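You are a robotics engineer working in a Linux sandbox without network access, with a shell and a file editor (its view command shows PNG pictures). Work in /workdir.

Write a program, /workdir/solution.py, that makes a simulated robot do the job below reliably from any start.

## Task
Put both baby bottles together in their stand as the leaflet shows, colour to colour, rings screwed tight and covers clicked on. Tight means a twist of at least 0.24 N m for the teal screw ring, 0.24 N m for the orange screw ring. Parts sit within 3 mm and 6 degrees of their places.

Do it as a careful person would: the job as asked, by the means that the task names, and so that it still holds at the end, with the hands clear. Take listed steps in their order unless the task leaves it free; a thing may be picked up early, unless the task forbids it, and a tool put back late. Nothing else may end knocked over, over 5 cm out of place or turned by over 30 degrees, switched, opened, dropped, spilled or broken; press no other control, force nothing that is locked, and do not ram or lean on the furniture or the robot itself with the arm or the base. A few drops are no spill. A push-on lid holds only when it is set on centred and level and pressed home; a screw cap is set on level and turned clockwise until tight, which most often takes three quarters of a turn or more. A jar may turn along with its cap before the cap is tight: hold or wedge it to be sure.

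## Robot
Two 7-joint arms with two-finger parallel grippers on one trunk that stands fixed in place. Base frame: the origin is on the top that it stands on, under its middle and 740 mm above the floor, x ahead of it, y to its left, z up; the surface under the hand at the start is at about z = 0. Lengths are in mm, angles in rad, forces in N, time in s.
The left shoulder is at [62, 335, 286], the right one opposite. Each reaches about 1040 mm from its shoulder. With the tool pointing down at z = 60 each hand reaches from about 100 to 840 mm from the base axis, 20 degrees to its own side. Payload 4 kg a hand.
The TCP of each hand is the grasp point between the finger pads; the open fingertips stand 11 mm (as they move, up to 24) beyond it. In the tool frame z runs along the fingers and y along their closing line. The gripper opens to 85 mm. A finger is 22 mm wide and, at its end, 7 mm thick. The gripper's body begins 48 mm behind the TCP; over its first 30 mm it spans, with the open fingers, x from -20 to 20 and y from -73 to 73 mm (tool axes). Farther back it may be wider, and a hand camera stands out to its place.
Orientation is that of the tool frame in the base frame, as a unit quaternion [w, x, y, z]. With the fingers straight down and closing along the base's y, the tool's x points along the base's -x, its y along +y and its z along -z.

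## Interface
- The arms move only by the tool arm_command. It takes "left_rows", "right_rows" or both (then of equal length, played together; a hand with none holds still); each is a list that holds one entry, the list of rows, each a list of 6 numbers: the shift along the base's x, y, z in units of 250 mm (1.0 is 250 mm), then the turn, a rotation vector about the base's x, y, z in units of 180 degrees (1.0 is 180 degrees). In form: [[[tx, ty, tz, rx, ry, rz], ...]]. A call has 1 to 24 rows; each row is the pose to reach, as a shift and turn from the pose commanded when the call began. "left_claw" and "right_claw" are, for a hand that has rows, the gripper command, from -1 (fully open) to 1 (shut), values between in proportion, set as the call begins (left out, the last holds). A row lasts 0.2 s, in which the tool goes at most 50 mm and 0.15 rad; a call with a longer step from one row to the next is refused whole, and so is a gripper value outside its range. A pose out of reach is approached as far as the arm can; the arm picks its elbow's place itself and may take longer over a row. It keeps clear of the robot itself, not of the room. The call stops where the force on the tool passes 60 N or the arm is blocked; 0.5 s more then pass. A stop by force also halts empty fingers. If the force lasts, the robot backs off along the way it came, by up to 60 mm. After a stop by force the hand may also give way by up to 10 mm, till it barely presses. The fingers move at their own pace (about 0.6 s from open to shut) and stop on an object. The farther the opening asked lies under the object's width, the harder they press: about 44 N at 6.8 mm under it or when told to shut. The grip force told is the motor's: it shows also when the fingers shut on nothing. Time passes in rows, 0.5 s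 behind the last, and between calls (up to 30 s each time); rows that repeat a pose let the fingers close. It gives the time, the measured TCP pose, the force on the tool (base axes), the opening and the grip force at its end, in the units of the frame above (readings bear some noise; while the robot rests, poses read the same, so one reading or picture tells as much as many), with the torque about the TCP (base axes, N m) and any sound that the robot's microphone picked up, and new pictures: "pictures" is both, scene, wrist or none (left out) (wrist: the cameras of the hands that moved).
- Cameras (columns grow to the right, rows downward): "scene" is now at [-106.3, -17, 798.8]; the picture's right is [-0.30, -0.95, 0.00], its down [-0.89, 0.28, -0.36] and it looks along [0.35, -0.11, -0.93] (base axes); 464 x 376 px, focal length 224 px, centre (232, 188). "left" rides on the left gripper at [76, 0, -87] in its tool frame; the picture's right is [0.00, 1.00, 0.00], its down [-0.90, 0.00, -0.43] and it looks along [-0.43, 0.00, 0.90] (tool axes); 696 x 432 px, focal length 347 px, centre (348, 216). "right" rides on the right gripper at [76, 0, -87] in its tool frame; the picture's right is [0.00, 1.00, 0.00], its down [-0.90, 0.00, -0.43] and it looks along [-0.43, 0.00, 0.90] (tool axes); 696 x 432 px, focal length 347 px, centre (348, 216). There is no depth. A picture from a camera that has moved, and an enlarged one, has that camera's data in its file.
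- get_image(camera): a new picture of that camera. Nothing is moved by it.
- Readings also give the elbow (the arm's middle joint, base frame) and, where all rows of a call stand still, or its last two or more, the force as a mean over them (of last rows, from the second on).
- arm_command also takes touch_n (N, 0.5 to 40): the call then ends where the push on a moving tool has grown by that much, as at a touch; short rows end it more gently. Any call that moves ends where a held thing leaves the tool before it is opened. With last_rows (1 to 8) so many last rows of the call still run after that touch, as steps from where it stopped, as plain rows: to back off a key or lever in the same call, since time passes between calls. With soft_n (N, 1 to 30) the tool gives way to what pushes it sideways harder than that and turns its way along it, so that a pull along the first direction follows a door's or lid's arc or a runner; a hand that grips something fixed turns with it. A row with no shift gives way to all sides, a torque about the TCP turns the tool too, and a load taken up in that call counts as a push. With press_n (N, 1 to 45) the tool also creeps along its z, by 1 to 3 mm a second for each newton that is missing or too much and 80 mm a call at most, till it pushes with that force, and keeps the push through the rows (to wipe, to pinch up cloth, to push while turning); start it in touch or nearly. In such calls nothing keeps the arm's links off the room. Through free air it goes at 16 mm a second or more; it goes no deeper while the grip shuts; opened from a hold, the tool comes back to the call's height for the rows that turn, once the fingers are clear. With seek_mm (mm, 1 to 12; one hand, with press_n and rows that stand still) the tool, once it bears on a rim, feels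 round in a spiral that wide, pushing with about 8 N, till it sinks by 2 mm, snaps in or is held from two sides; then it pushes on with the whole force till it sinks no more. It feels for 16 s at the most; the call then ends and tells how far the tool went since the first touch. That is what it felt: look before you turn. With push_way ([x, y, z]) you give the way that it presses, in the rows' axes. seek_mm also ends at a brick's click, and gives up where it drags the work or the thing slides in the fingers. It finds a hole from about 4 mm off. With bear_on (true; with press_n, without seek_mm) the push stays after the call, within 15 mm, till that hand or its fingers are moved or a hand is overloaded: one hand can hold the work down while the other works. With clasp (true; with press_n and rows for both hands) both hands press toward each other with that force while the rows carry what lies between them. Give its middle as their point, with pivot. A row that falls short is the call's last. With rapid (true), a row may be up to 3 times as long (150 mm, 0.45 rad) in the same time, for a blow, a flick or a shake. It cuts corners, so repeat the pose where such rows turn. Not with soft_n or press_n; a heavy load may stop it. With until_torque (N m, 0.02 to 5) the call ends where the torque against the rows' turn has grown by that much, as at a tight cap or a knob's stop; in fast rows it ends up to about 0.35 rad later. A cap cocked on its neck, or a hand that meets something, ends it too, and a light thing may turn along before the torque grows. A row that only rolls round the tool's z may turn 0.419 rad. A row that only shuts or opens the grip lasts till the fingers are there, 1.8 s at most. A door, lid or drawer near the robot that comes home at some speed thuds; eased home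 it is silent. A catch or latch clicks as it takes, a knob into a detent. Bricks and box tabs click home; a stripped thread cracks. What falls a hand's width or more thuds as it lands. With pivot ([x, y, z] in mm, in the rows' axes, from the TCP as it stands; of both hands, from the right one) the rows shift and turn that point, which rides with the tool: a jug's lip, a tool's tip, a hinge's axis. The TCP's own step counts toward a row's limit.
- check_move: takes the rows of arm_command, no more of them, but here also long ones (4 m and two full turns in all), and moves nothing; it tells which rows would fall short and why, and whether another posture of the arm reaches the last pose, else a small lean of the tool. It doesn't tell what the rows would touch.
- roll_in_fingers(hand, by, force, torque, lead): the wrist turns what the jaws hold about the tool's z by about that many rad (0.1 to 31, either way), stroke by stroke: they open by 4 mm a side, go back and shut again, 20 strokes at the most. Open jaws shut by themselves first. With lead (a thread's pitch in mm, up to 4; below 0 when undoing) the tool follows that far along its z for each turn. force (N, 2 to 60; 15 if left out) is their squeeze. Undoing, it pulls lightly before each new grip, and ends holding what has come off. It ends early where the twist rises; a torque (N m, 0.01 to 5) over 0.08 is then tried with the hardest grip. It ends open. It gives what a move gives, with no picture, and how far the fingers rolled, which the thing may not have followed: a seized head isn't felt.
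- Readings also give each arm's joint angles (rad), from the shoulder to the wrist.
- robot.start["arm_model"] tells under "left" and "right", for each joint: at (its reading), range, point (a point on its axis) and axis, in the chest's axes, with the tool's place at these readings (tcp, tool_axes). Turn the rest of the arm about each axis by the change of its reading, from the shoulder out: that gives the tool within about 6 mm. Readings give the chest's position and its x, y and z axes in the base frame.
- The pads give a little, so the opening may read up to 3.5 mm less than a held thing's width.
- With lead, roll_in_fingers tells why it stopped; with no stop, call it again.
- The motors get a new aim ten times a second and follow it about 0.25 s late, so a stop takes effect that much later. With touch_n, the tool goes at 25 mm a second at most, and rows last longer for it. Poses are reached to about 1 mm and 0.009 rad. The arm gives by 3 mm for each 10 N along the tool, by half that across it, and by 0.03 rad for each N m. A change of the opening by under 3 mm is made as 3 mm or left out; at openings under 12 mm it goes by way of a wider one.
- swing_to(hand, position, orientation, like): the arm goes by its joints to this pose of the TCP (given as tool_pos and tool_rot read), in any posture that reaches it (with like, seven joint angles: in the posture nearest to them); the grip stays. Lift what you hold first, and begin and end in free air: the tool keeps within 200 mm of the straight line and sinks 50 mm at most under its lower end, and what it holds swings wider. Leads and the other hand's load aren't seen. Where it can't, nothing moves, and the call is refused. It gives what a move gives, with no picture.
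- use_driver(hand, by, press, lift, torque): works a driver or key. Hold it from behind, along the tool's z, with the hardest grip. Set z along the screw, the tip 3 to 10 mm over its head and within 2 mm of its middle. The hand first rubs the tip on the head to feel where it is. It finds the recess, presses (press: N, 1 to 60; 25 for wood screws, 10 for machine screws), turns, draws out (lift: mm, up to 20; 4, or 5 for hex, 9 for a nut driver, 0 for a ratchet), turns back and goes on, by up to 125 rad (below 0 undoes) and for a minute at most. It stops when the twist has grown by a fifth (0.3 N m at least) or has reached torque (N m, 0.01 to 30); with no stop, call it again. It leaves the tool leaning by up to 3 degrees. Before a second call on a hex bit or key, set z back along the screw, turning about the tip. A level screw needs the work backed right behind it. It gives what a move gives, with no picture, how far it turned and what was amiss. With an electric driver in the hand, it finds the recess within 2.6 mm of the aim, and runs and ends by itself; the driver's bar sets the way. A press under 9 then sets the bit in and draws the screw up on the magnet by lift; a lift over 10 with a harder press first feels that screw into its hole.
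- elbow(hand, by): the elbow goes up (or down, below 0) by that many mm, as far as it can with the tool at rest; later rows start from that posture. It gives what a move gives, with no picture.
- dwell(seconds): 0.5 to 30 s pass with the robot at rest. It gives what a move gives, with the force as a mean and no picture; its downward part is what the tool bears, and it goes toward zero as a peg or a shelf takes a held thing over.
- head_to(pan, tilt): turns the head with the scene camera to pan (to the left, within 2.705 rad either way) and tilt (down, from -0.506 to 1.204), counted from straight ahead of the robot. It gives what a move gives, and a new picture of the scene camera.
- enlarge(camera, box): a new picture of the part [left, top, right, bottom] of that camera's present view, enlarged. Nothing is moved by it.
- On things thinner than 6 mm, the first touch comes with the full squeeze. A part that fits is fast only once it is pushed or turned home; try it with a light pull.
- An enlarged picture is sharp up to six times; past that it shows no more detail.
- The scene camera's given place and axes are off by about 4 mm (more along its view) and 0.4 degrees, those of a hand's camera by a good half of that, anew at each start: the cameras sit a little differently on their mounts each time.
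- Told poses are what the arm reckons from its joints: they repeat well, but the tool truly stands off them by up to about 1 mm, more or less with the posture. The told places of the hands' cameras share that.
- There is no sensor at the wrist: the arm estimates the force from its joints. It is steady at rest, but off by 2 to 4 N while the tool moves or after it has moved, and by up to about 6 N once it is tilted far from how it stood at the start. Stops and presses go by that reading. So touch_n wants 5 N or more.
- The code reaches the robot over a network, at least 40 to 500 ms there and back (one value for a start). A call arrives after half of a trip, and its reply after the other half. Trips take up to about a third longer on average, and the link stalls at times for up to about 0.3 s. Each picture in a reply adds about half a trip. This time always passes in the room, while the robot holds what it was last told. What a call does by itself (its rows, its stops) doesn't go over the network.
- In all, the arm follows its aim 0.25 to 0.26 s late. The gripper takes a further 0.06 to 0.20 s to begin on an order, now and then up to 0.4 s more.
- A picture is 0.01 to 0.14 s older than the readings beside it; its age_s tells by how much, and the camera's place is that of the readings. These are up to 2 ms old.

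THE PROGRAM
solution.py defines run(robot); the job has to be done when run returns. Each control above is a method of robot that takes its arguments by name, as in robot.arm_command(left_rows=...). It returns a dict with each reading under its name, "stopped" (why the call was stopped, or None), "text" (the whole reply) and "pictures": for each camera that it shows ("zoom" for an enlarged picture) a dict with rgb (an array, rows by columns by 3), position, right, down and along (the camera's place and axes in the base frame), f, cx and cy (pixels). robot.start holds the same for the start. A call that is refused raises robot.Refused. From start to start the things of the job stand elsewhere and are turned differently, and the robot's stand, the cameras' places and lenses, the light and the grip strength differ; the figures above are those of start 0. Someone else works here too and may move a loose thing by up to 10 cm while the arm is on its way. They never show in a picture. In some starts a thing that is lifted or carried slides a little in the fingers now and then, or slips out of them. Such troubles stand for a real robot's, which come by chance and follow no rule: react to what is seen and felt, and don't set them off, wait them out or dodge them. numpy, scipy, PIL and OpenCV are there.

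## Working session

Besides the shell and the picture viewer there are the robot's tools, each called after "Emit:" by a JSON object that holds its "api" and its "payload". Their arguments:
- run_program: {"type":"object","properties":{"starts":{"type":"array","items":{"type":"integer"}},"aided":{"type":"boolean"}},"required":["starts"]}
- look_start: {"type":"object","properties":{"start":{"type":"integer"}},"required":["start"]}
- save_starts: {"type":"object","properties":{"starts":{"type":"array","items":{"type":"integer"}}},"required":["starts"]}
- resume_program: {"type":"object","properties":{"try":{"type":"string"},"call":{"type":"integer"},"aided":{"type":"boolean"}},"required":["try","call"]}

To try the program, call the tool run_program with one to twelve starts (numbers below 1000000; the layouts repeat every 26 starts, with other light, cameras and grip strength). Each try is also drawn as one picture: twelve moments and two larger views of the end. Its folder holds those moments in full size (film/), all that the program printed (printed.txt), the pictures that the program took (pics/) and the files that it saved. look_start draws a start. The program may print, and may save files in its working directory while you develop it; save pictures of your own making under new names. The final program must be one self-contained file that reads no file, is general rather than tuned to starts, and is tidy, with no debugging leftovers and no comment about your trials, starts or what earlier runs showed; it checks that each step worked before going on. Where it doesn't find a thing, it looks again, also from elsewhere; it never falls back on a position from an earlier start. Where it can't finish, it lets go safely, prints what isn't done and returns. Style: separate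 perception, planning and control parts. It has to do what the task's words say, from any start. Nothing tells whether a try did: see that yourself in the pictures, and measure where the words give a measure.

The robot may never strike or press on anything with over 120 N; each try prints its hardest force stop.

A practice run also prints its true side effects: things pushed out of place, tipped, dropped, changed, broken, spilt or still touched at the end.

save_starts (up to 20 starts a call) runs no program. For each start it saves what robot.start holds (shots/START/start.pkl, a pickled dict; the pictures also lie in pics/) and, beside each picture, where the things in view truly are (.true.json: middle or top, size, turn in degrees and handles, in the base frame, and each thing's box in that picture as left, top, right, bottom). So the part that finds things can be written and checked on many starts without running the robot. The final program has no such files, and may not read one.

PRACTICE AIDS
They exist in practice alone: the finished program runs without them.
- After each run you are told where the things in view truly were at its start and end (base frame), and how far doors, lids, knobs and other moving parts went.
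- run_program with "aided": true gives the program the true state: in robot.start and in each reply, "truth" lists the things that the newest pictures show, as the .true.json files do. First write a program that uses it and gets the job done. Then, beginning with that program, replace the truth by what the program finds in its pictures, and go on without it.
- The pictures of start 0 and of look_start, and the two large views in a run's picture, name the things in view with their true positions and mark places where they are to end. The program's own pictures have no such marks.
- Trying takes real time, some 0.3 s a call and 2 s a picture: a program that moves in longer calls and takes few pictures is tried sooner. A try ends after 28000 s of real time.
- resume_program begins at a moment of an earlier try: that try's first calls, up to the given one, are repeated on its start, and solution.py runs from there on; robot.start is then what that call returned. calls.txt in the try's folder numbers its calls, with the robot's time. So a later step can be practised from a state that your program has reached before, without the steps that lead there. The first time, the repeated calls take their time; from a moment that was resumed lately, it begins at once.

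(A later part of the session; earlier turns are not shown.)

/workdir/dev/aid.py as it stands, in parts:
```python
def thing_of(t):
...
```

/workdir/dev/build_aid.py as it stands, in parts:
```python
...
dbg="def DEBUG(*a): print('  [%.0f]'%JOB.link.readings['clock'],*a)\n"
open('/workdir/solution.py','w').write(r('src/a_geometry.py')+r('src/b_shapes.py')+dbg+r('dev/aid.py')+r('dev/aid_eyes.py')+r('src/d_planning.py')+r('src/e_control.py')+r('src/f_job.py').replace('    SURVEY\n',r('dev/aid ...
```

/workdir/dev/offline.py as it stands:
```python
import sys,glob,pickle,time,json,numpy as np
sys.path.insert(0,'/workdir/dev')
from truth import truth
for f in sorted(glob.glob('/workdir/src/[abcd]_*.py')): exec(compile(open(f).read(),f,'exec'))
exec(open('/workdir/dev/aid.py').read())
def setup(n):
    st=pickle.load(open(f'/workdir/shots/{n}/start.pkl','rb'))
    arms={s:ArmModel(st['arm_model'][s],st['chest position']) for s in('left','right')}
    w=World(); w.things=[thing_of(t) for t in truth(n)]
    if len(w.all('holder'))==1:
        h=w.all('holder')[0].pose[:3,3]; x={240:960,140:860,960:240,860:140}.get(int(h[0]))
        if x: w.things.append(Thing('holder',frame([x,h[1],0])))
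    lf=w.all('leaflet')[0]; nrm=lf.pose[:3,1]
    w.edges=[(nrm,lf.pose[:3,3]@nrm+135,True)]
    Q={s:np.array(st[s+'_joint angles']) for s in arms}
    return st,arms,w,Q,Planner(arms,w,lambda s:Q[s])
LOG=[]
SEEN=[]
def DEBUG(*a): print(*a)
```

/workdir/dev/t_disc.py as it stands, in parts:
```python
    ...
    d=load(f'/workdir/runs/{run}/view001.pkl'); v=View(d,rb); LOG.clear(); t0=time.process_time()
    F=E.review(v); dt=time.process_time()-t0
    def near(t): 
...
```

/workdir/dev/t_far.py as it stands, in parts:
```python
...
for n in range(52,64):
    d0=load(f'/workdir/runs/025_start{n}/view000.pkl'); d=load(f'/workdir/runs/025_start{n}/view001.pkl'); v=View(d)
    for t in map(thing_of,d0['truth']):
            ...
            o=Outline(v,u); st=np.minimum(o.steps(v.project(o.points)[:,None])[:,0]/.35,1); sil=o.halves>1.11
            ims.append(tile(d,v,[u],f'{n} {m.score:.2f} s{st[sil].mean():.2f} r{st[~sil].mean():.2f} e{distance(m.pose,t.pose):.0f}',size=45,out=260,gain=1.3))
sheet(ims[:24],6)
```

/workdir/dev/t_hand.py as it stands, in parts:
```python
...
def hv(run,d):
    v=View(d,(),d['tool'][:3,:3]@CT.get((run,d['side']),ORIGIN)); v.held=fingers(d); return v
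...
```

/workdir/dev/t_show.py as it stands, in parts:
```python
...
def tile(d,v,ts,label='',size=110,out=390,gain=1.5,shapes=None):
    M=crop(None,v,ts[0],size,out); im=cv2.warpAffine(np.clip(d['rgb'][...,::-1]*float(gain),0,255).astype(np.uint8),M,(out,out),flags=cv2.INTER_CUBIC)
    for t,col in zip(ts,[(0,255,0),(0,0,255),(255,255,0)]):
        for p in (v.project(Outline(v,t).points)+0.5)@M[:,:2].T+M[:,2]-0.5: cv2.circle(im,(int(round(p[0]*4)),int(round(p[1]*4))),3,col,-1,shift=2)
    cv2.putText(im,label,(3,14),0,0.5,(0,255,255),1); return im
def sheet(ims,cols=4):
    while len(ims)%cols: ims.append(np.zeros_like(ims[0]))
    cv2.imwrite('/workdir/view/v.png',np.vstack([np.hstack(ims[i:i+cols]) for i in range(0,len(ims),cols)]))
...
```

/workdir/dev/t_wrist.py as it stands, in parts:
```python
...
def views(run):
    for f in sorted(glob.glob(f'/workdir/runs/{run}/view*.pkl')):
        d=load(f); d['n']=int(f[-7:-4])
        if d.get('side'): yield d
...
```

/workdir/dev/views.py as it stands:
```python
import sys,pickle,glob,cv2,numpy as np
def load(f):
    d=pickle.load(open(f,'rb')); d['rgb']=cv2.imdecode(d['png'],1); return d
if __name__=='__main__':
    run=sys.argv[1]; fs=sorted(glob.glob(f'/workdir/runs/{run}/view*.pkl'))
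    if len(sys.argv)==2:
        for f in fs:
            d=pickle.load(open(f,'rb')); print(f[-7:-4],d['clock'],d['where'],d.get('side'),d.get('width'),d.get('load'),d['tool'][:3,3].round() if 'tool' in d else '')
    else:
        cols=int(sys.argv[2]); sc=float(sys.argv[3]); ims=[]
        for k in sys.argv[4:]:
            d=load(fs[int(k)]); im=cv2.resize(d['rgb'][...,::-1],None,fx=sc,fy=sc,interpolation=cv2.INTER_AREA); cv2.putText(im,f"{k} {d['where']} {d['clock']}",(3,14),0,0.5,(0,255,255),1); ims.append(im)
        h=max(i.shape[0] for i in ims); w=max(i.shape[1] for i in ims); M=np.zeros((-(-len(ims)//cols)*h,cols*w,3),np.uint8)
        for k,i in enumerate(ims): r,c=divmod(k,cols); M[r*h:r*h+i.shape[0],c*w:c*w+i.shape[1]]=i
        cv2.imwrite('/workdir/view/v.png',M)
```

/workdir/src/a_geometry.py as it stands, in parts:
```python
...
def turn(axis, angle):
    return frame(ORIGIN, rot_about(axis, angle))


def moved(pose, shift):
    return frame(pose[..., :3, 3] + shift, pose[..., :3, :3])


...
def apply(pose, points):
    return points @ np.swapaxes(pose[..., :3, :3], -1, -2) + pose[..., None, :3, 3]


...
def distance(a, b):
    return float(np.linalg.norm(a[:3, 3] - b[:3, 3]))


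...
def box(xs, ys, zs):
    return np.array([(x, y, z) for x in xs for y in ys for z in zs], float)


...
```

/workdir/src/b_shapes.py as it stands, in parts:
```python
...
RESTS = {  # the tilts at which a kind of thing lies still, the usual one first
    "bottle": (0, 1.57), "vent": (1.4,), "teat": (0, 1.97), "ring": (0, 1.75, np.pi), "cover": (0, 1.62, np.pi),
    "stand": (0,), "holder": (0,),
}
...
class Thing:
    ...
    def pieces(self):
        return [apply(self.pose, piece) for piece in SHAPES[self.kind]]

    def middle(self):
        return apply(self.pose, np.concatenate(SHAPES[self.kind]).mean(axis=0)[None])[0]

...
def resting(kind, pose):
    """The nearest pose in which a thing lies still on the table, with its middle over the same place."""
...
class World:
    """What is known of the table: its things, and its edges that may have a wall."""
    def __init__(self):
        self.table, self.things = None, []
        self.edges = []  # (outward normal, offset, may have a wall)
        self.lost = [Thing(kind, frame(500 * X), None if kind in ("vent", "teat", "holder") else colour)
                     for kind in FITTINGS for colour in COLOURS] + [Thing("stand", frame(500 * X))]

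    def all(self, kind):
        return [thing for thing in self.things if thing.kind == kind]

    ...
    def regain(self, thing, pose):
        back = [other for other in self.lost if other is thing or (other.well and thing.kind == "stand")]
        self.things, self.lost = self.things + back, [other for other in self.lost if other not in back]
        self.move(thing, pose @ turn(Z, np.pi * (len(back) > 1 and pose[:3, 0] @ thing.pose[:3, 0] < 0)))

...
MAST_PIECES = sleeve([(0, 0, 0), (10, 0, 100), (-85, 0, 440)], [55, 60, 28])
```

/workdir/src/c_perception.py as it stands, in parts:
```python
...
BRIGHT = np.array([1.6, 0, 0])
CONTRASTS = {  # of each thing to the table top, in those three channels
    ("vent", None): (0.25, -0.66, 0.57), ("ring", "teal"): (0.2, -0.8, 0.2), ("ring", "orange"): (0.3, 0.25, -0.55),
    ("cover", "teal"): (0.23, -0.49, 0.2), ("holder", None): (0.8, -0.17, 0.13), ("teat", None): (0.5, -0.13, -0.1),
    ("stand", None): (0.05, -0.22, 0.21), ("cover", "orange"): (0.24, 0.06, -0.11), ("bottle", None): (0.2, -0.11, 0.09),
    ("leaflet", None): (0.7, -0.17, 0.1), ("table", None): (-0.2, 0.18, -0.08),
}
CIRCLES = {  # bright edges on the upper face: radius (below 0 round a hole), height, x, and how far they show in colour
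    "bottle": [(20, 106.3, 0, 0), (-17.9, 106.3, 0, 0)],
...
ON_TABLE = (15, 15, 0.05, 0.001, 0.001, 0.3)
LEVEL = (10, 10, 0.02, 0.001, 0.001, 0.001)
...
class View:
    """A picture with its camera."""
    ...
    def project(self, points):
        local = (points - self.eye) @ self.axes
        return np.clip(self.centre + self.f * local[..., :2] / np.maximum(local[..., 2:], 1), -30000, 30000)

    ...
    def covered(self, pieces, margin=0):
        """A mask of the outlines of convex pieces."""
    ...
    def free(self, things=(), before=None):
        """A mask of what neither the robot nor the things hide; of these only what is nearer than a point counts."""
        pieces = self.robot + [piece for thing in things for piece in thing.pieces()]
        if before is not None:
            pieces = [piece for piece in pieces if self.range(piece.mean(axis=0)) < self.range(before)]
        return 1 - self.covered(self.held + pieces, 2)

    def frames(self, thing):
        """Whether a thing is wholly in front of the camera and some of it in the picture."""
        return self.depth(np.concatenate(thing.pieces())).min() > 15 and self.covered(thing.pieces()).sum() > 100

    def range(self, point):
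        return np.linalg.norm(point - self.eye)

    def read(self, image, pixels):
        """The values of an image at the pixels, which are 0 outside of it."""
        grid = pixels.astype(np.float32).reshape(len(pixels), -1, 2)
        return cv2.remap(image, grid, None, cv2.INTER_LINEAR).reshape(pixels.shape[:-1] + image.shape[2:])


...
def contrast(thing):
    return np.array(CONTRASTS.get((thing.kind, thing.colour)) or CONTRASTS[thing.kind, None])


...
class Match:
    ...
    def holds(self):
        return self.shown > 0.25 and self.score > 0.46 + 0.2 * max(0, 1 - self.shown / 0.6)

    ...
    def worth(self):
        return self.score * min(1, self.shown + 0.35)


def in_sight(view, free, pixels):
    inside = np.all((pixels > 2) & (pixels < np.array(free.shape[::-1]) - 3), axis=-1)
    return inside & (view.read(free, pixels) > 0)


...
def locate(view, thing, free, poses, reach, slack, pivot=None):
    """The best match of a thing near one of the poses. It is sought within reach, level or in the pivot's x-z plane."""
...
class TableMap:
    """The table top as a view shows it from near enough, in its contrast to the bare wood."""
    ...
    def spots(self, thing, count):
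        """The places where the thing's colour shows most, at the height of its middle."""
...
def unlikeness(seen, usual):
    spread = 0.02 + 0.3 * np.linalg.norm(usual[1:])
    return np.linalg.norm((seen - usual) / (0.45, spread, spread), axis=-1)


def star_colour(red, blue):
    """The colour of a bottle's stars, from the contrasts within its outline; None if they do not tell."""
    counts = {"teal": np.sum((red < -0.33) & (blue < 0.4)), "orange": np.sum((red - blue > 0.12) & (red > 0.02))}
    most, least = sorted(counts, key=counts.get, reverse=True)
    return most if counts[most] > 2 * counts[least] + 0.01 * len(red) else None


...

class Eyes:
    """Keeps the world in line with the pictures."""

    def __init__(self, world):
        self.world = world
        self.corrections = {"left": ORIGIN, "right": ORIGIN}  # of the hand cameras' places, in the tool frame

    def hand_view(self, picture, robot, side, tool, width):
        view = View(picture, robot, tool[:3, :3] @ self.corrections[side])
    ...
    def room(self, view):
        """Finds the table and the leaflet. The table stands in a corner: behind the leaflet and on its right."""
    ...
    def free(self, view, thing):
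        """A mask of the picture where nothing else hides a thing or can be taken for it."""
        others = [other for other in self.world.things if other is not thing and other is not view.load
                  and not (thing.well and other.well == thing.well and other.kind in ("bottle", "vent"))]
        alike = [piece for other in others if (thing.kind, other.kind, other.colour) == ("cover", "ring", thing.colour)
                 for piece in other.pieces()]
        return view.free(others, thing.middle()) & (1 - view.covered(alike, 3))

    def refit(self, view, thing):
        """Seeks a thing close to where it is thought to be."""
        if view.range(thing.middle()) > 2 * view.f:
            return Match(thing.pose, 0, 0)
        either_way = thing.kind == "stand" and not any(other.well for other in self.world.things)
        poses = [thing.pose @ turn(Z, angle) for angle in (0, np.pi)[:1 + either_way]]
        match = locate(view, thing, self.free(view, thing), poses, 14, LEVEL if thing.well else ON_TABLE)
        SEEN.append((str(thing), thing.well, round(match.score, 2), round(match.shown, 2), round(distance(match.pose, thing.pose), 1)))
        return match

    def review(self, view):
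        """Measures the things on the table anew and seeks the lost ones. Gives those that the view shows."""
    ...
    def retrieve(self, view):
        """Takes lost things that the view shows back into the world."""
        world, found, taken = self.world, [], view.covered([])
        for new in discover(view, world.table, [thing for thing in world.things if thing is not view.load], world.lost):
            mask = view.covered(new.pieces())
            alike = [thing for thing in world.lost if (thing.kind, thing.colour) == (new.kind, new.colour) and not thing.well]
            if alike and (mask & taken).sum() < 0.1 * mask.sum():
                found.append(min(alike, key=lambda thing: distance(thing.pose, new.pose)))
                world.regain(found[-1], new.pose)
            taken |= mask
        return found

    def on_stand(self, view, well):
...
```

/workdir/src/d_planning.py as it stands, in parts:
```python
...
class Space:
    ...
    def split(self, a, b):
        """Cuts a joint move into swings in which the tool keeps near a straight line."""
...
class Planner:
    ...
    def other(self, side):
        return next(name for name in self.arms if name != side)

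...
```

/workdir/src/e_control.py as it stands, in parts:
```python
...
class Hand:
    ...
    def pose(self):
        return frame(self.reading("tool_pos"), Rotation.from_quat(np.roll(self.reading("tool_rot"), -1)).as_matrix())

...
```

View /workdir/view/v.png

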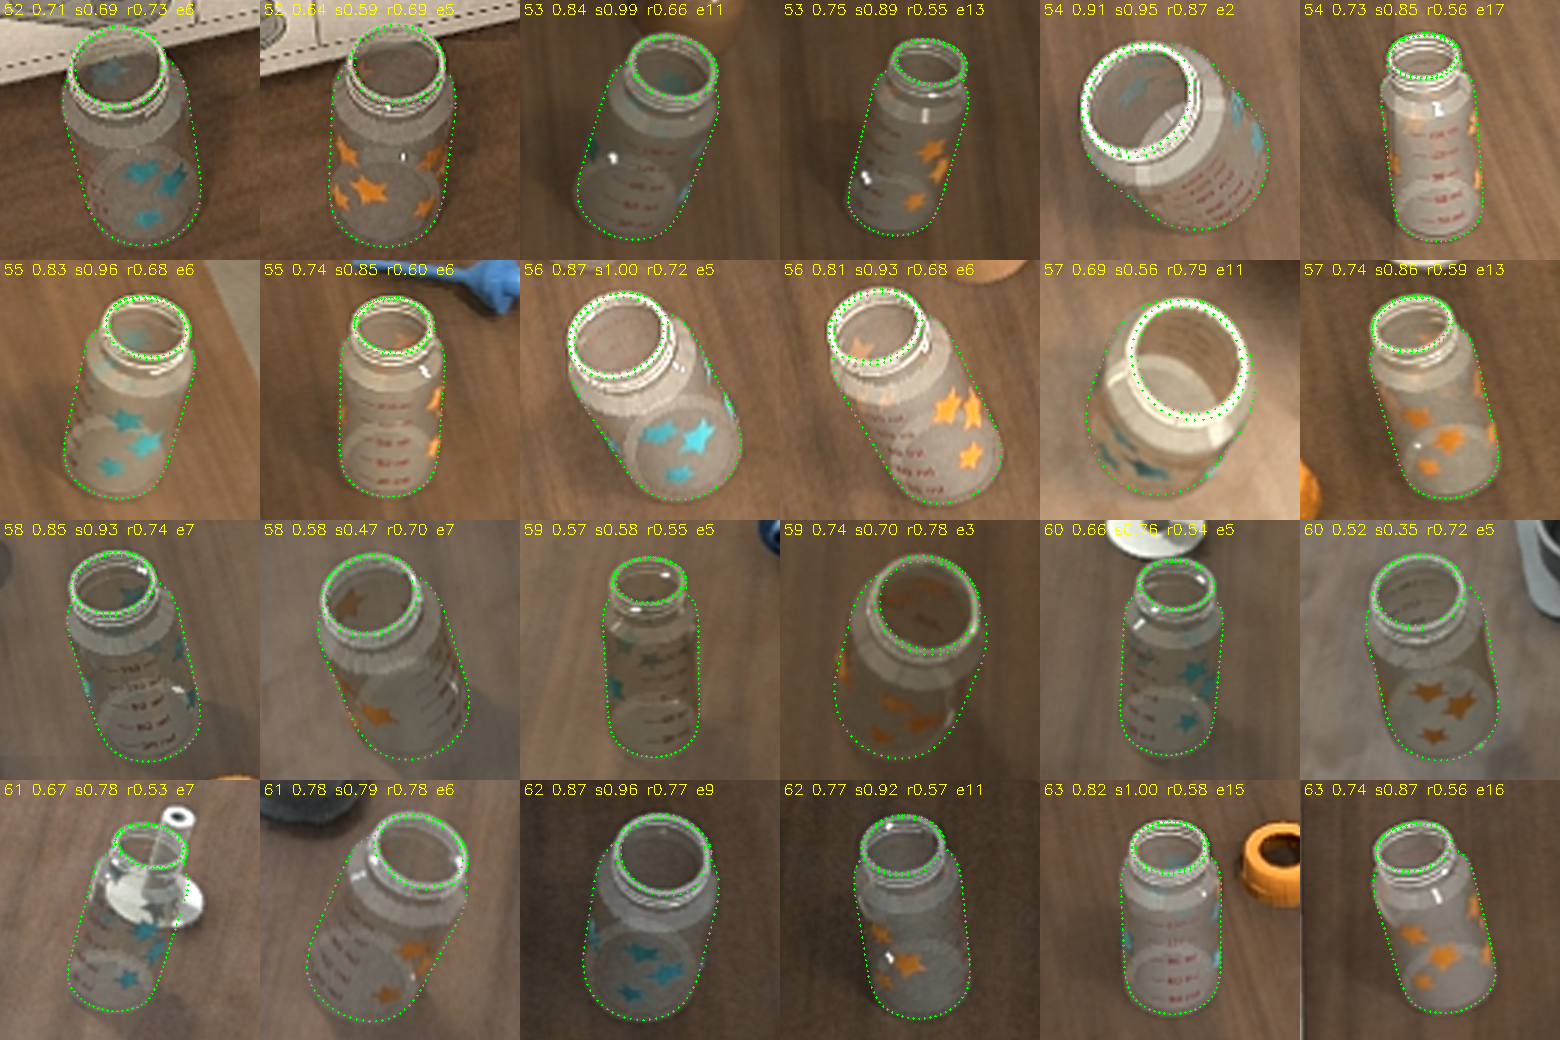

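```bash
cd /workdir/dev; cat > t_star.py <<'EOF'
from t_hand import *
def stat(v,t,free):
    c=v.colour[(v.covered(t.pieces())&free)>0]; c=c-np.median(c,0)
    return np.percentile(-c[:,1],99),np.percentile(-c[:,2],99),np.percentile(c[:,1]-c[:,2],99)
out={'teal':[],'orange':[]}
for n in range(52,64):
    d0=load(f'/workdir/runs/025_start{n}/view000.pkl'); d=load(f'/workdir/runs/025_start{n}/view001.pkl'); v=View(d); T=list(map(thing_of,d0['truth']))
    for t in T:
        if t.kind=='bottle':
            m=locate(v,t,v.free(),[t.pose],26,ON_TABLE); sh=m.pose[:3,3]-t.pose[:3,3]
            out[t.colour].append(stat(v,replace(t,pose=m.pose),v.free([replace(u,pose=moved(u.pose,sh)) for u in T if u is not t])))
for k in out: print(k); print(np.array(out[k]).T)
out={'teal':[],'orange':[]}
for run in RUNS[:6]:
    for d in views(run):
        if d['where']!='take' or d['load']: continue
        v=hv(run,d); T=[thing_of(t) for t in d['truth']]
        for t in T:
            if t.kind=='bottle' and t.pose[2,3]<3 and v.frames(t):
                fr=v.free([u for u in T if u is not t]); m=locate(v,t,fr,[t.pose],10,ON_TABLE)
                if m.holds() and m.shown>.6: out[t.colour].append(stat(v,replace(t,pose=m.pose),fr))
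for k in out: print(k); print(np.array(out[k])[:22].T)
EOF
OMP_NUM_THREADS=1 python t_star.py
```

```text
teal
[[0.63 0.24 0.23 0.65 0.65 0.15 0.21 0.23 0.42 0.45 0.56 0.22]
 [0.14 0.09 0.09 0.12 0.1  0.11 0.07 0.07 0.07 0.08 0.09 0.1 ]
 [0.3  0.19 0.18 0.26 0.19 0.23 0.15 0.14 0.15 0.2  0.2  0.2 ]]
orange
[[0.06 0.06 0.06 0.07 0.07 0.06 0.06 0.09 0.05 0.07 0.05 0.05]
 [0.59 0.47 0.27 0.31 0.62 0.57 0.34 0.35 0.45 0.35 0.5  0.58]
 [0.92 0.76 0.49 0.53 0.9  0.9  0.58 0.58 0.77 0.6  0.81 0.91]]
teal
[[0.18 0.24 0.21 0.25 0.4  0.51 0.18 0.25 0.07 0.16 0.07 0.17]
 [0.08 0.08 0.1  0.09 0.1  0.1  0.08 0.08 0.15 0.14 0.15 0.14]
 [0.18 0.18 0.22 0.21 0.21 0.2  0.19 0.18 0.28 0.26 0.28 0.26]]
orange
[[0.09 0.09 0.06 0.06 0.07 0.07 0.08 0.08 0.08 0.08 0.08 0.08 0.08 0.08 0.08 0.08 0.08 0.08 0.08 0.08 0.08 0.08]
 [0.35 0.43 0.14 0.14 0.18 0.17 0.61 0.7  0.7  0.7  0.7  0.69 0.69 0.69 0.69 0.69 0.68 0.69 0.69 0.69 0.7  0.69]
 [0.6  0.72 0.29 0.28 0.33 0.32 0.95 1.05 1.05 1.06 1.05 1.04 1.04 1.04 1.05 1.04 1.03 1.04 1.05 1.05 1.06 1.05]]
```

```bash
cd /workdir; python - <<'EOF'
s=open('src/c_perception.py').read()
a=s.index('def star_colour('); b=s.index('class Eyes:')
s=s[:a]+'''def star_colour(inside):
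    """The colour of a bottle's stars, from the colours within its outline; None if they do not tell."""
    _, teal, orange = np.median(inside, axis=0) - np.percentile(inside, 1, axis=0)
    return "teal" if teal > max(0.13, 1.2 * orange) else "orange" if orange > max(0.24, 2.8 * teal) else None


def identify(view, thing, spot, tilt, free):
    """The best match at a spot of a thing that lies at a tilt."""
    count = 24 if thing.kind in ("vent", "stand") else 12 if 0 < tilt < 3 else 1
    poses = [resting(thing.kind, turn(Z, heading) @ turn(Y, tilt)) for heading in np.arange(count) * 2 * np.pi / count]
    poses = [moved(pose, (spot - Thing(thing.kind, pose).middle()) * (1, 1, 0)) for pose in poses]
    thing = replace(thing, pose=poses[0])
    match = locate(view, thing, free, poses, {"stand": 40, "bottle": 26}.get(thing.kind, 14), ON_TABLE)
    if thing.kind == "stand":
        match = locate(view, thing, free, [match.pose, match.pose @ turn(Z, np.pi)], 6, ON_TABLE)
    return match


def discover(view, table, known, wanted, tipped):
    """Things of the wanted kinds that a view shows on the table, the surest first. Some may overlap."""
    top, found = TableMap(view, table, known), []
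    for kind, colour in dict.fromkeys((thing.kind, thing.colour if thing.kind != "bottle" else None) for thing in wanted):
        for spot in top.spots(Thing(kind, resting(kind, np.eye(4)), colour), 5):
            free = view.free(known, spot)
            for tilt in RESTS[kind][:None if tipped else 1]:
                match = identify(view, Thing(kind, None, colour), spot, tilt, free)
                thing = Thing(kind, match.pose, colour)
                inside = view.colour[(view.covered(thing.pieces()) & free) > 0]
                if match.holds() and len(inside):
                    off_colour = unlikeness(np.median(inside, axis=0) - top.wood, contrast(thing))
                    thing.colour = star_colour(inside) if kind == "bottle" else colour
                    merit = match.worth() - 0.15 * max(0, off_colour - 1) + 0.1 * (kind == "bottle" and thing.colour is not None)
                    LOG.append((thing, match, tilt == RESTS[kind][0], off_colour, merit))
                    if merit > 0.58:
                        found.append((merit - 0.25 * (tilt != RESTS[kind][0]), thing))
    return [thing for _, thing in sorted(found, key=lambda pair: -pair[0])]


'''+s[b:]
s=s.replace('''        for new in discover(view, world.table, [thing for thing in world.things if thing is not view.load], world.lost):
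            mask = view.covered(new.pieces())
            alike = [thing for thing in world.lost if (thing.kind, thing.colour) == (new.kind, new.colour) and not thing.well]
            if alike and (mask & taken).sum() < 0.1 * mask.sum():
                found.append(min(alike, key=lambda thing: distance(thing.pose, new.pose)))
                world.regain(found[-1], new.pose)
            taken |= mask
        return found
''','''        wanted, known = [thing for thing in world.lost if not thing.well], [thing for thing in world.things if thing is not view.load]
        for new in discover(view, world.table, known, wanted, world.upset):
            mask = view.covered(new.pieces())
            alike = [thing for thing in wanted if thing not in found and thing.kind == new.kind and new.colour in (None, thing.colour)]
            if len({thing.colour for thing in alike}) == 1 and (mask & taken).sum() < 0.1 * mask.sum():
                found.append(min(alike, key=lambda thing: distance(thing.pose, new.pose)))
                world.regain(found[-1], new.pose)
                taken |= mask
        return found
''')
open('src/c_perception.py','w').write(s)
s=open('src/b_shapes.py').read()
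s=s.replace('''        self.lost = [Thing(kind''','''        self.upset = False  # whether anything may have been tipped over
        self.lost = [Thing(kind''')
open('src/b_shapes.py','w').write(s)
EOF
OMP_NUM_THREADS=1 python dev/t_disc.py 025_start{52..63}
```

```text
025_start52 3.7 missed [] false [] wrong [] maxerr 9.2
025_start53 3.4 missed [] false [] wrong [] maxerr 14.6
025_start54 4.0 missed [] false [] wrong [] maxerr 17.5
025_start55 2.8 missed [] false [] wrong [] maxerr 10.4
025_start56 2.9 missed [] false [] wrong [] maxerr 12.2
025_start57 3.1 missed [] false [] wrong [] maxerr 15.4
025_start58 3.6 missed [] false [('holder', [140.0, 32.0], 0.0), ('holder', [861.0, 33.0], 0.0)] wrong [] maxerr 8.4
025_start59 2.0 missed [] false [] wrong [] maxerr 7.7
025_start60 2.8 missed [] false [] wrong [] maxerr 8.8
025_start61 3.0 missed [('teal bottle', [871.0, 36.0])] false [] wrong [] maxerr 7.5
025_start62 3.5 missed [] false [] wrong [('stand', 'stand')] maxerr 14.6
025_start63 3.6 missed [] false [] wrong [] maxerr 18.4
('bottle', None) TRUE 0.63/0.6 0.64/0.8 0.66/0.8 0.68/0.8 maxcol 1.6 | FALSE  | tipped 
('cover', 'orange') TRUE 0.60/1.0 0.63/0.7 0.65/0.8 0.68/0.7 maxcol 1.3 | FALSE 0.25/2.6 | tipped 
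('cover', 'teal') TRUE 0.82/0.2 0.89/0.2 0.92/0.1 0.93/0.2 maxcol 0.9 | FALSE 0.94/1.4 0.91/1.4 0.70/1.3 0.68/1.2 | tipped 
('holder', None) TRUE 0.67/1.3 0.91/0.7 0.94/0.8 1.00/0.5 maxcol 1.3 | FALSE 1.00/0.6 0.96/0.9 0.74/1.1 0.72/0.7 | tipped 
('ring', 'orange') TRUE 0.89/1.7 0.92/1.5 0.93/1.5 0.93/0.5 maxcol 1.7 | FALSE  | tipped 
('ring', 'teal') TRUE 0.95/1.1 0.98/1.1 0.99/1.0 1.00/0.8 maxcol 1.1 | FALSE  | tipped 
('stand', None) TRUE 0.78/0.1 0.81/0.2 0.82/0.6 0.82/0.2 maxcol 0.7 | FALSE  | tipped 
('teat', None) TRUE 0.99/0.7 1.00/1.0 1.00/0.6 1.00/0.9 maxcol 1.0 | FALSE  | tipped 
('vent', None) TRUE 0.50/1.1 0.93/1.4 0.95/0.7 0.97/0.9 maxcol 1.4 | FALSE 0.25/3.1 0.25/3.2 0.23/3.2 | tipped 
```

```bash
cd /workdir/dev; cat > t_col.py <<'EOF'
from t_show import *
R={}; ims=[]
for n in range(52,64):
    d0=load(f'/workdir/runs/025_start{n}/view000.pkl'); d=load(f'/workdir/runs/025_start{n}/view001.pkl'); v=View(d); W=World(); Eyes(W).room(View(d0,MAST_PIECES)); top=TableMap(v,W.table,W.things)
    for t in map(thing_of,d0['truth']):
        if t.kind=='leaflet': continue
        m=locate(v,t,v.free(),[t.pose],26,ON_TABLE); u=replace(t,pose=m.pose)
        if m.holds(): R.setdefault(str(t),[]).append(np.median(v.colour[v.covered(u.pieces())>0],0)-top.wood)
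        if t.kind=='stand':
            m2=locate(v,t,v.free(),[m.pose@turn(Z,np.pi)],6,ON_TABLE); print(n,round(m.score,2),round(m2.score,2),end='; ')
            if n in(56,60,62,58): ims+=[tile(d,v,[u],f'{n} {m.score:.2f}',size=90),tile(d,v,[replace(t,pose=m2.pose)],f'flip {m2.score:.2f}',size=90)]
print()
for k,r in R.items(): print(k,np.median(r,0),np.std(r,0),contrast(Thing(k.split()[-1],None,k.split()[0] if ' ' in k else None)))
sheet(ims)
EOF
OMP_NUM_THREADS=1 python t_col.py
```

```text
52 0.92 0.87; 53 0.84 0.81; 54 0.85 0.79; 55 0.81 0.74; 56 0.83 0.76; 57 0.85 0.79; 58 0.82 0.79; 59 0.89 0.81; 60 0.81 0.76; 61 0.88 0.8; 62 0.78 0.78; 63 0.82 0.74; 
stand [-0.   -0.22  0.22] [0.14 0.02 0.03] [ 0.05 -0.22  0.21]
teal bottle [ 0.28 -0.13  0.12] [0.13 0.03 0.04] [ 0.2  -0.11  0.09]
vent [ 0.19 -0.56  0.53] [0.15 0.05 0.04] [ 0.25 -0.66  0.57]
teat [ 0.42 -0.14 -0.06] [0.16 0.02 0.03] [ 0.5  -0.13 -0.1 ]
orange bottle [ 0.31 -0.12  0.12] [0.16 0.03 0.04] [ 0.2  -0.11  0.09]
teal ring [ 0.1  -0.77  0.26] [0.2  0.07 0.04] [ 0.2 -0.8  0.2]
teal cover [ 0.23 -0.48  0.22] [0.17 0.02 0.04] [ 0.23 -0.49  0.2 ]
orange ring [-0.01  0.22 -0.49] [0.15 0.01 0.07] [ 0.3   0.25 -0.55]
orange cover [ 0.21  0.05 -0.09] [0.14 0.02 0.03] [ 0.24  0.06 -0.11]
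```

View /workdir/view/v.png

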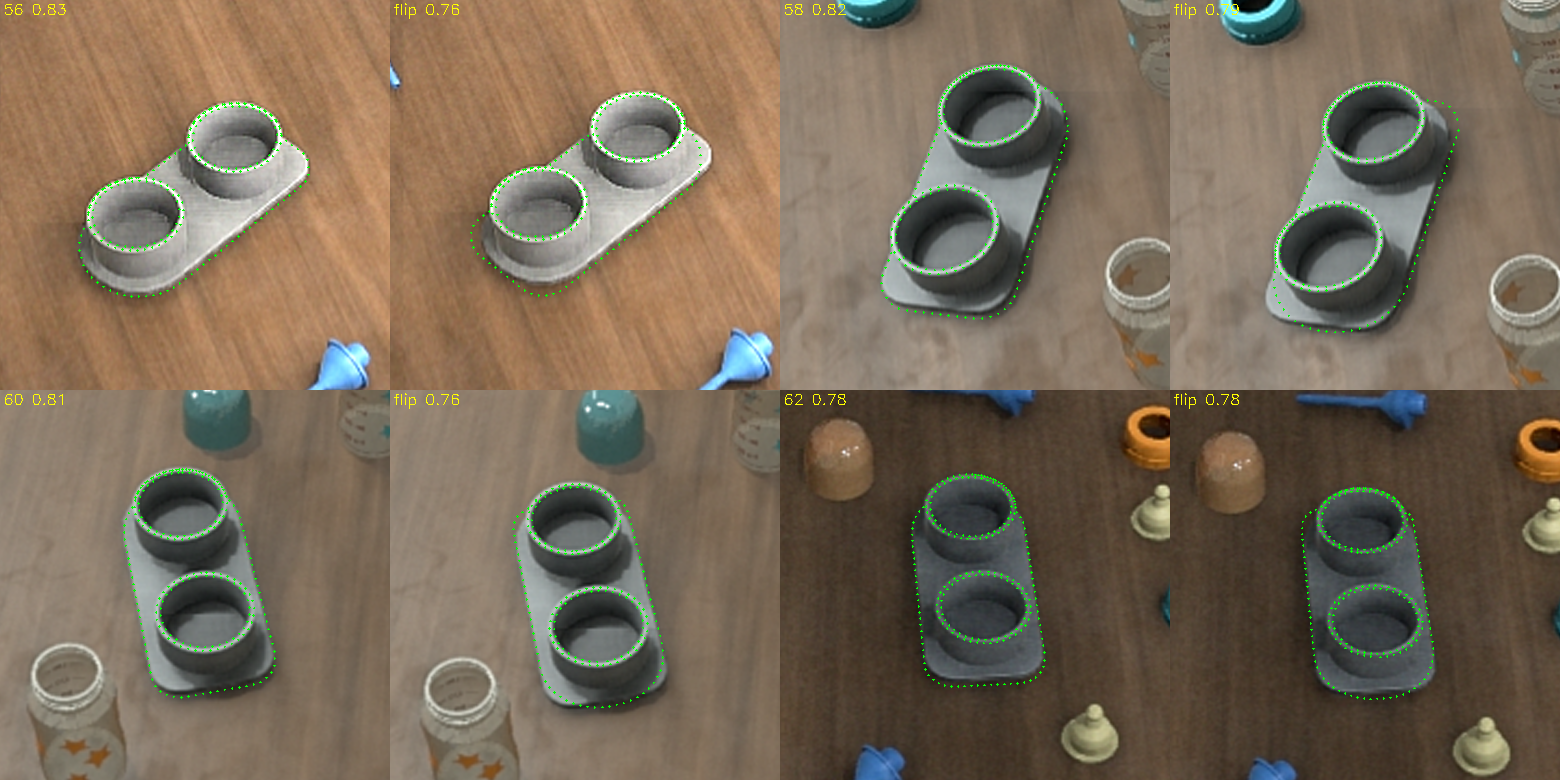

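```bash
cd /workdir; python - <<'EOF'
s=open('src/c_perception.py').read()
a=s.index('CONTRASTS = {'); b=s.index('CIRCLES = {')
s=s[:a]+'''CONTRASTS = {  # of each thing to the table top, in those three channels
    ("bottle", None): (0.25, -0.12, 0.1), ("vent", None): (0.2, -0.58, 0.54), ("teat", None): (0.45, -0.14, -0.08),
    ("ring", "teal"): (0.1, -0.78, 0.25), ("ring", "orange"): (0.1, 0.23, -0.5), ("stand", None): (0.0, -0.22, 0.21),
    ("cover", "teal"): (0.23, -0.48, 0.21), ("cover", "orange"): (0.22, 0.055, -0.1), ("holder", None): (0.8, -0.17, 0.13),
    ("table", None): (-0.2, 0.18, -0.08),
}
'''+s[b:]
s=s.replace('''    thing = replace(thing, pose=poses[0])
    match = locate(view, thing, free, poses, {"stand": 40, "bottle": 26}.get(thing.kind, 14), ON_TABLE)
    if thing.kind == "stand":
        match = locate(view, thing, free, [match.pose, match.pose @ turn(Z, np.pi)], 6, ON_TABLE)
    return match
''','''    return locate(view, replace(thing, pose=poses[0]), free, poses, {"stand": 40, "bottle": 26}.get(thing.kind, 14), ON_TABLE)
''')
s=s.replace("0.15 * max(0, off_colour - 1)","0.2 * max(0, off_colour - 0.8)")
s=s.replace('''def identify(''','''def reversed_ends(view, stand, free):
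    """Whether the stand's plate plainly shows its fuller corners at what is thought to be its rounder end."""
    corners = view.project(apply(stand.pose, box((-81, 81), (-33, 33), (3,))))
    sight = in_sight(view, free & (1 - view.covered(stand.pieces()[1:], 1)), corners).reshape(2, 2)
    chroma = contrast(stand) * (0, 1, 1)
    plate = (view.read(view.colour, corners) @ chroma / (chroma @ chroma)).reshape(2, 2)
    if sight.any(axis=1).all(): SEEN.append(('ends', round(plate[1, sight[1]].mean() - plate[0, sight[0]].mean(), 2)))
    return sight.any(axis=1).all() and plate[1, sight[1]].mean() - plate[0, sight[0]].mean() > 0.4


def identify(''')
s=s.replace('''        either_way = thing.kind == "stand" and not any(other.well for other in self.world.things)
        poses = [thing.pose @ turn(Z, angle) for angle in (0, np.pi)[:1 + either_way]]
        match = locate(view, thing, self.free(view, thing), poses, 14, LEVEL if thing.well else ON_TABLE)
''','''        free = self.free(view, thing)
        match = locate(view, thing, free, [thing.pose], 12 if thing.well else 20, LEVEL if thing.well else ON_TABLE)
        if thing.kind == "stand" and match.holds() and not any(other.well for other in self.world.things):
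            match.pose = match.pose @ turn(Z, np.pi * reversed_ends(view, replace(thing, pose=match.pose), free))
''')
open('src/c_perception.py','w').write(s)
s=open('src/b_shapes.py').read()
s=s.replace("np.pi * (len(back) > 1 and pose[:3, 0] @ thing.pose[:3, 0] < 0)","np.pi * (thing.kind == \"stand\" and pose[:3, 0] @ thing.pose[:3, 0] < 0)")
open('src/b_shapes.py','w').write(s)
s=open('dev/t_disc.py').read()
s=s.replace("F=E.review(v); dt","F=E.review(v); SEEN.clear(); E.review(v); print([x for x in SEEN if x[0]=='ends'],len(W.lost),end=' '); dt")
open('dev/t_disc.py','w').write(s)
EOF
OMP_NUM_THREADS=1 python dev/t_disc.py 025_start{52..63} | sed 's/np.float64//g'
```

```text
[('ends', (-1.09))] 2 025_start52 4.5 missed [] false [] wrong [] maxerr 9.2
[('ends', (-0.97))] 0 025_start53 4.4 missed [] false [] wrong [] maxerr 13.4
[('ends', (1.0))] 0 025_start54 3.8 missed [] false [] wrong [] maxerr 17.5
[] 0 025_start55 2.7 missed [] false [] wrong [('stand', 'stand')] maxerr 16.2
[('ends', (0.95))] 0 025_start56 3.3 missed [] false [] wrong [] maxerr 12.2
[('ends', (-0.87))] 0 025_start57 3.5 missed [] false [] wrong [] maxerr 15.4
[('ends', (-0.5))] 0 025_start58 3.6 missed [] false [('holder', [140.0, 32.0], 0.0), ('holder', [861.0, 33.0], 0.0)] wrong [] maxerr 8.4
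[('ends', (0.69))] 1 025_start59 2.9 missed [('orange cover', [392.0, 215.0])] false [] wrong [] maxerr 7.8
[] 0 025_start60 3.2 missed [] false [] wrong [] maxerr 8.8
[] 1 025_start61 3.1 missed [('teal bottle', [871.0, 36.0])] false [] wrong [('stand', 'stand')] maxerr 19.6
[('ends', (-0.71))] 0 025_start62 3.0 missed [] false [] wrong [] maxerr 12.1
[] 1 025_start63 3.4 missed [('orange bottle', [723.0, 124.0])] false [] wrong [('stand', 'stand')] maxerr 18.4
('bottle', None) TRUE 0.56/0.7 0.62/0.8 0.63/0.9 0.64/1.8 maxcol 1.8 | FALSE  | tipped 
('cover', 'orange') TRUE 0.62/0.8 0.64/0.5 0.68/0.7 0.69/0.5 maxcol 1.5 | FALSE 0.27/1.8 0.16/2.5 | tipped 
('cover', 'teal') TRUE 0.82/0.2 0.90/0.1 0.92/0.1 0.93/0.1 maxcol 0.9 | FALSE 0.86/1.5 0.64/0.5 0.64/0.8 0.63/1.2 | tipped 
('holder', None) TRUE 0.61/1.3 0.91/0.7 0.94/0.8 0.98/0.9 maxcol 1.3 | FALSE 1.00/0.6 0.95/0.9 0.72/0.7 0.70/1.1 | tipped 
('ring', 'orange') TRUE 0.89/1.4 0.94/0.2 0.95/1.0 0.97/1.0 maxcol 1.4 | FALSE  | tipped 
('ring', 'teal') TRUE 0.95/0.9 0.98/0.9 0.99/0.8 1.00/0.6 maxcol 0.9 | FALSE  | tipped 
('stand', None) TRUE 0.78/0.2 0.81/0.5 0.81/0.2 0.82/0.2 maxcol 0.7 | FALSE  | tipped 
('teat', None) TRUE 0.96/1.0 0.96/1.0 0.96/1.0 0.96/1.0 maxcol 1.0 | FALSE  | tipped 
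('vent', None) TRUE 0.92/1.2 0.97/0.4 0.98/0.6 0.98/0.2 maxcol 1.2 | FALSE 0.12/3.1 0.10/3.1 0.04/3.0 | tipped 
```

```bash
cd /workdir; OMP_NUM_THREADS=1 python dev/t_disc.py -v 025_start59 025_start63 025_start61 | grep -E "bottle|orange cover" | grep -v TRUE| sed 's/np.float64//g'; python - <<'EOF'
import cv2,numpy as np
ims=[cv2.imread(f'/workdir/view/{n}.png') for n in (59,63)]
h=min(i.shape[0] for i in ims); cv2.imwrite('/workdir/view/v.png',np.hstack([i[:int(h*.6),int(i.shape[1]*.2):int(i.shape[1]*.8)] for i in ims]))
EOF
```

```text
[('ends', (0.69))] 1 025_start59 4.2 missed [('orange cover', [392.0, 215.0])] false [] wrong [] maxerr 7.8
   orange bottle [213. -72.] True 0.73 1.0 1.76 0.64 3
   teal bottle [795. 153.] True 0.55 1.0 0.88 0.63 6
[] 1 025_start63 5.6 missed [('orange bottle', [723.0, 124.0])] false [] wrong [('stand', 'stand')] maxerr 18.4
   teal bottle [ 641. -146.] True 0.82 1.0 0.51 0.92 14
   orange cover [ 937. -238.] True 0.81 1.0 0.22 0.81 17
[] 1 025_start61 4.9 missed [('teal bottle', [871.0, 36.0])] false [] wrong [('stand', 'stand')] maxerr 19.6
   teal bottle [886.  35.] True 0.46 1.0 0.71 0.56 15
   orange bottle [483. -78.] True 0.77 1.0 1.33 0.76 6
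   orange cover [482. 116.] True 1.0 1.0 1.48 0.86 4
```

View /workdir/view/v.png

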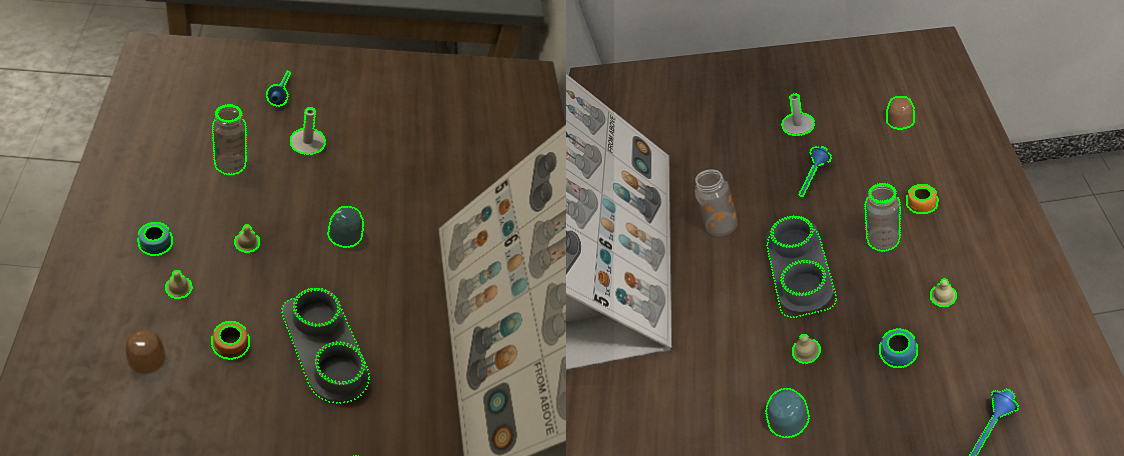

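```bash
cd /workdir/dev; cat > t_seed.py <<'EOF'
from t_show import *
for n in range(52,64):
    d0=load(f'/workdir/runs/025_start{n}/view000.pkl'); d=load(f'/workdir/runs/025_start{n}/view001.pkl'); v=View(d,MAST_PIECES); W=World(); Eyes(W).room(View(d0,MAST_PIECES)); top=TableMap(v,W.table,W.things)
    print(n,end=' ')
    for t in map(thing_of,d0['truth']):
        if t.kind=='bottle' or str(t)=='orange cover':
            m=locate(v,t,v.free(),[t.pose],26,ON_TABLE); u=replace(t,pose=m.pose)
            sp=top.spots(Thing(t.kind,np.eye(4),None if t.kind=='bottle' else t.colour),30); dd=np.linalg.norm((sp-u.middle())[:,:2],axis=1)
            print('|',t.kind[:3],'%.2f'%m.score,'rank',dd.argmin(),'of',len(sp),'d',round(dd.min()),end=' ')
    print()
EOF
OMP_NUM_THREADS=1 python t_seed.py
```

```text
52 | bot 0.70 rank 3 of 14 d 8 | bot 0.63 rank 1 of 14 d 4 | cov 0.95 rank 0 of 30 d 8 
53 | bot 0.84 rank 0 of 15 d 34 | bot 0.75 rank 1 of 15 d 8 | cov 0.69 rank 0 of 30 d 20 
54 | bot 0.91 rank 2 of 16 d 10 | bot 0.73 rank 0 of 16 d 21 | cov 0.75 rank 0 of 30 d 31 
55 | bot 0.83 rank 2 of 16 d 4 | bot 0.74 rank 0 of 16 d 19 | cov 0.73 rank 0 of 30 d 28 
56 | bot 0.86 rank 1 of 16 d 27 | bot 0.80 rank 2 of 16 d 32 | cov 0.79 rank 0 of 30 d 32 
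57 | bot 0.68 rank 0 of 13 d 5 | bot 0.74 rank 2 of 13 d 8 | cov 0.81 rank 0 of 30 d 26 
58 | bot 0.83 rank 5 of 11 d 20 | bot 0.57 rank 8 of 11 d 7 | cov 1.00 rank 6 of 30 d 12 
59 | bot 0.56 rank 7 of 12 d 37 | bot 0.74 rank 5 of 12 d 5 | cov 1.00 rank 19 of 30 d 22 
60 | bot 0.65 rank 3 of 16 d 27 | bot 0.53 rank 10 of 16 d 14 | cov 1.00 rank 0 of 30 d 8 
61 | bot 0.66 rank 2 of 11 d 40 | bot 0.77 rank 5 of 11 d 15 | cov 1.00 rank 5 of 30 d 13 
62 | bot 0.88 rank 2 of 18 d 14 | bot 0.76 rank 1 of 18 d 4 | cov 0.78 rank 0 of 30 d 30 
63 | bot 0.82 rank 0 of 17 d 23 | bot 0.74 rank 1 of 17 d 51 | cov 0.74 rank 0 of 30 d 31 
```

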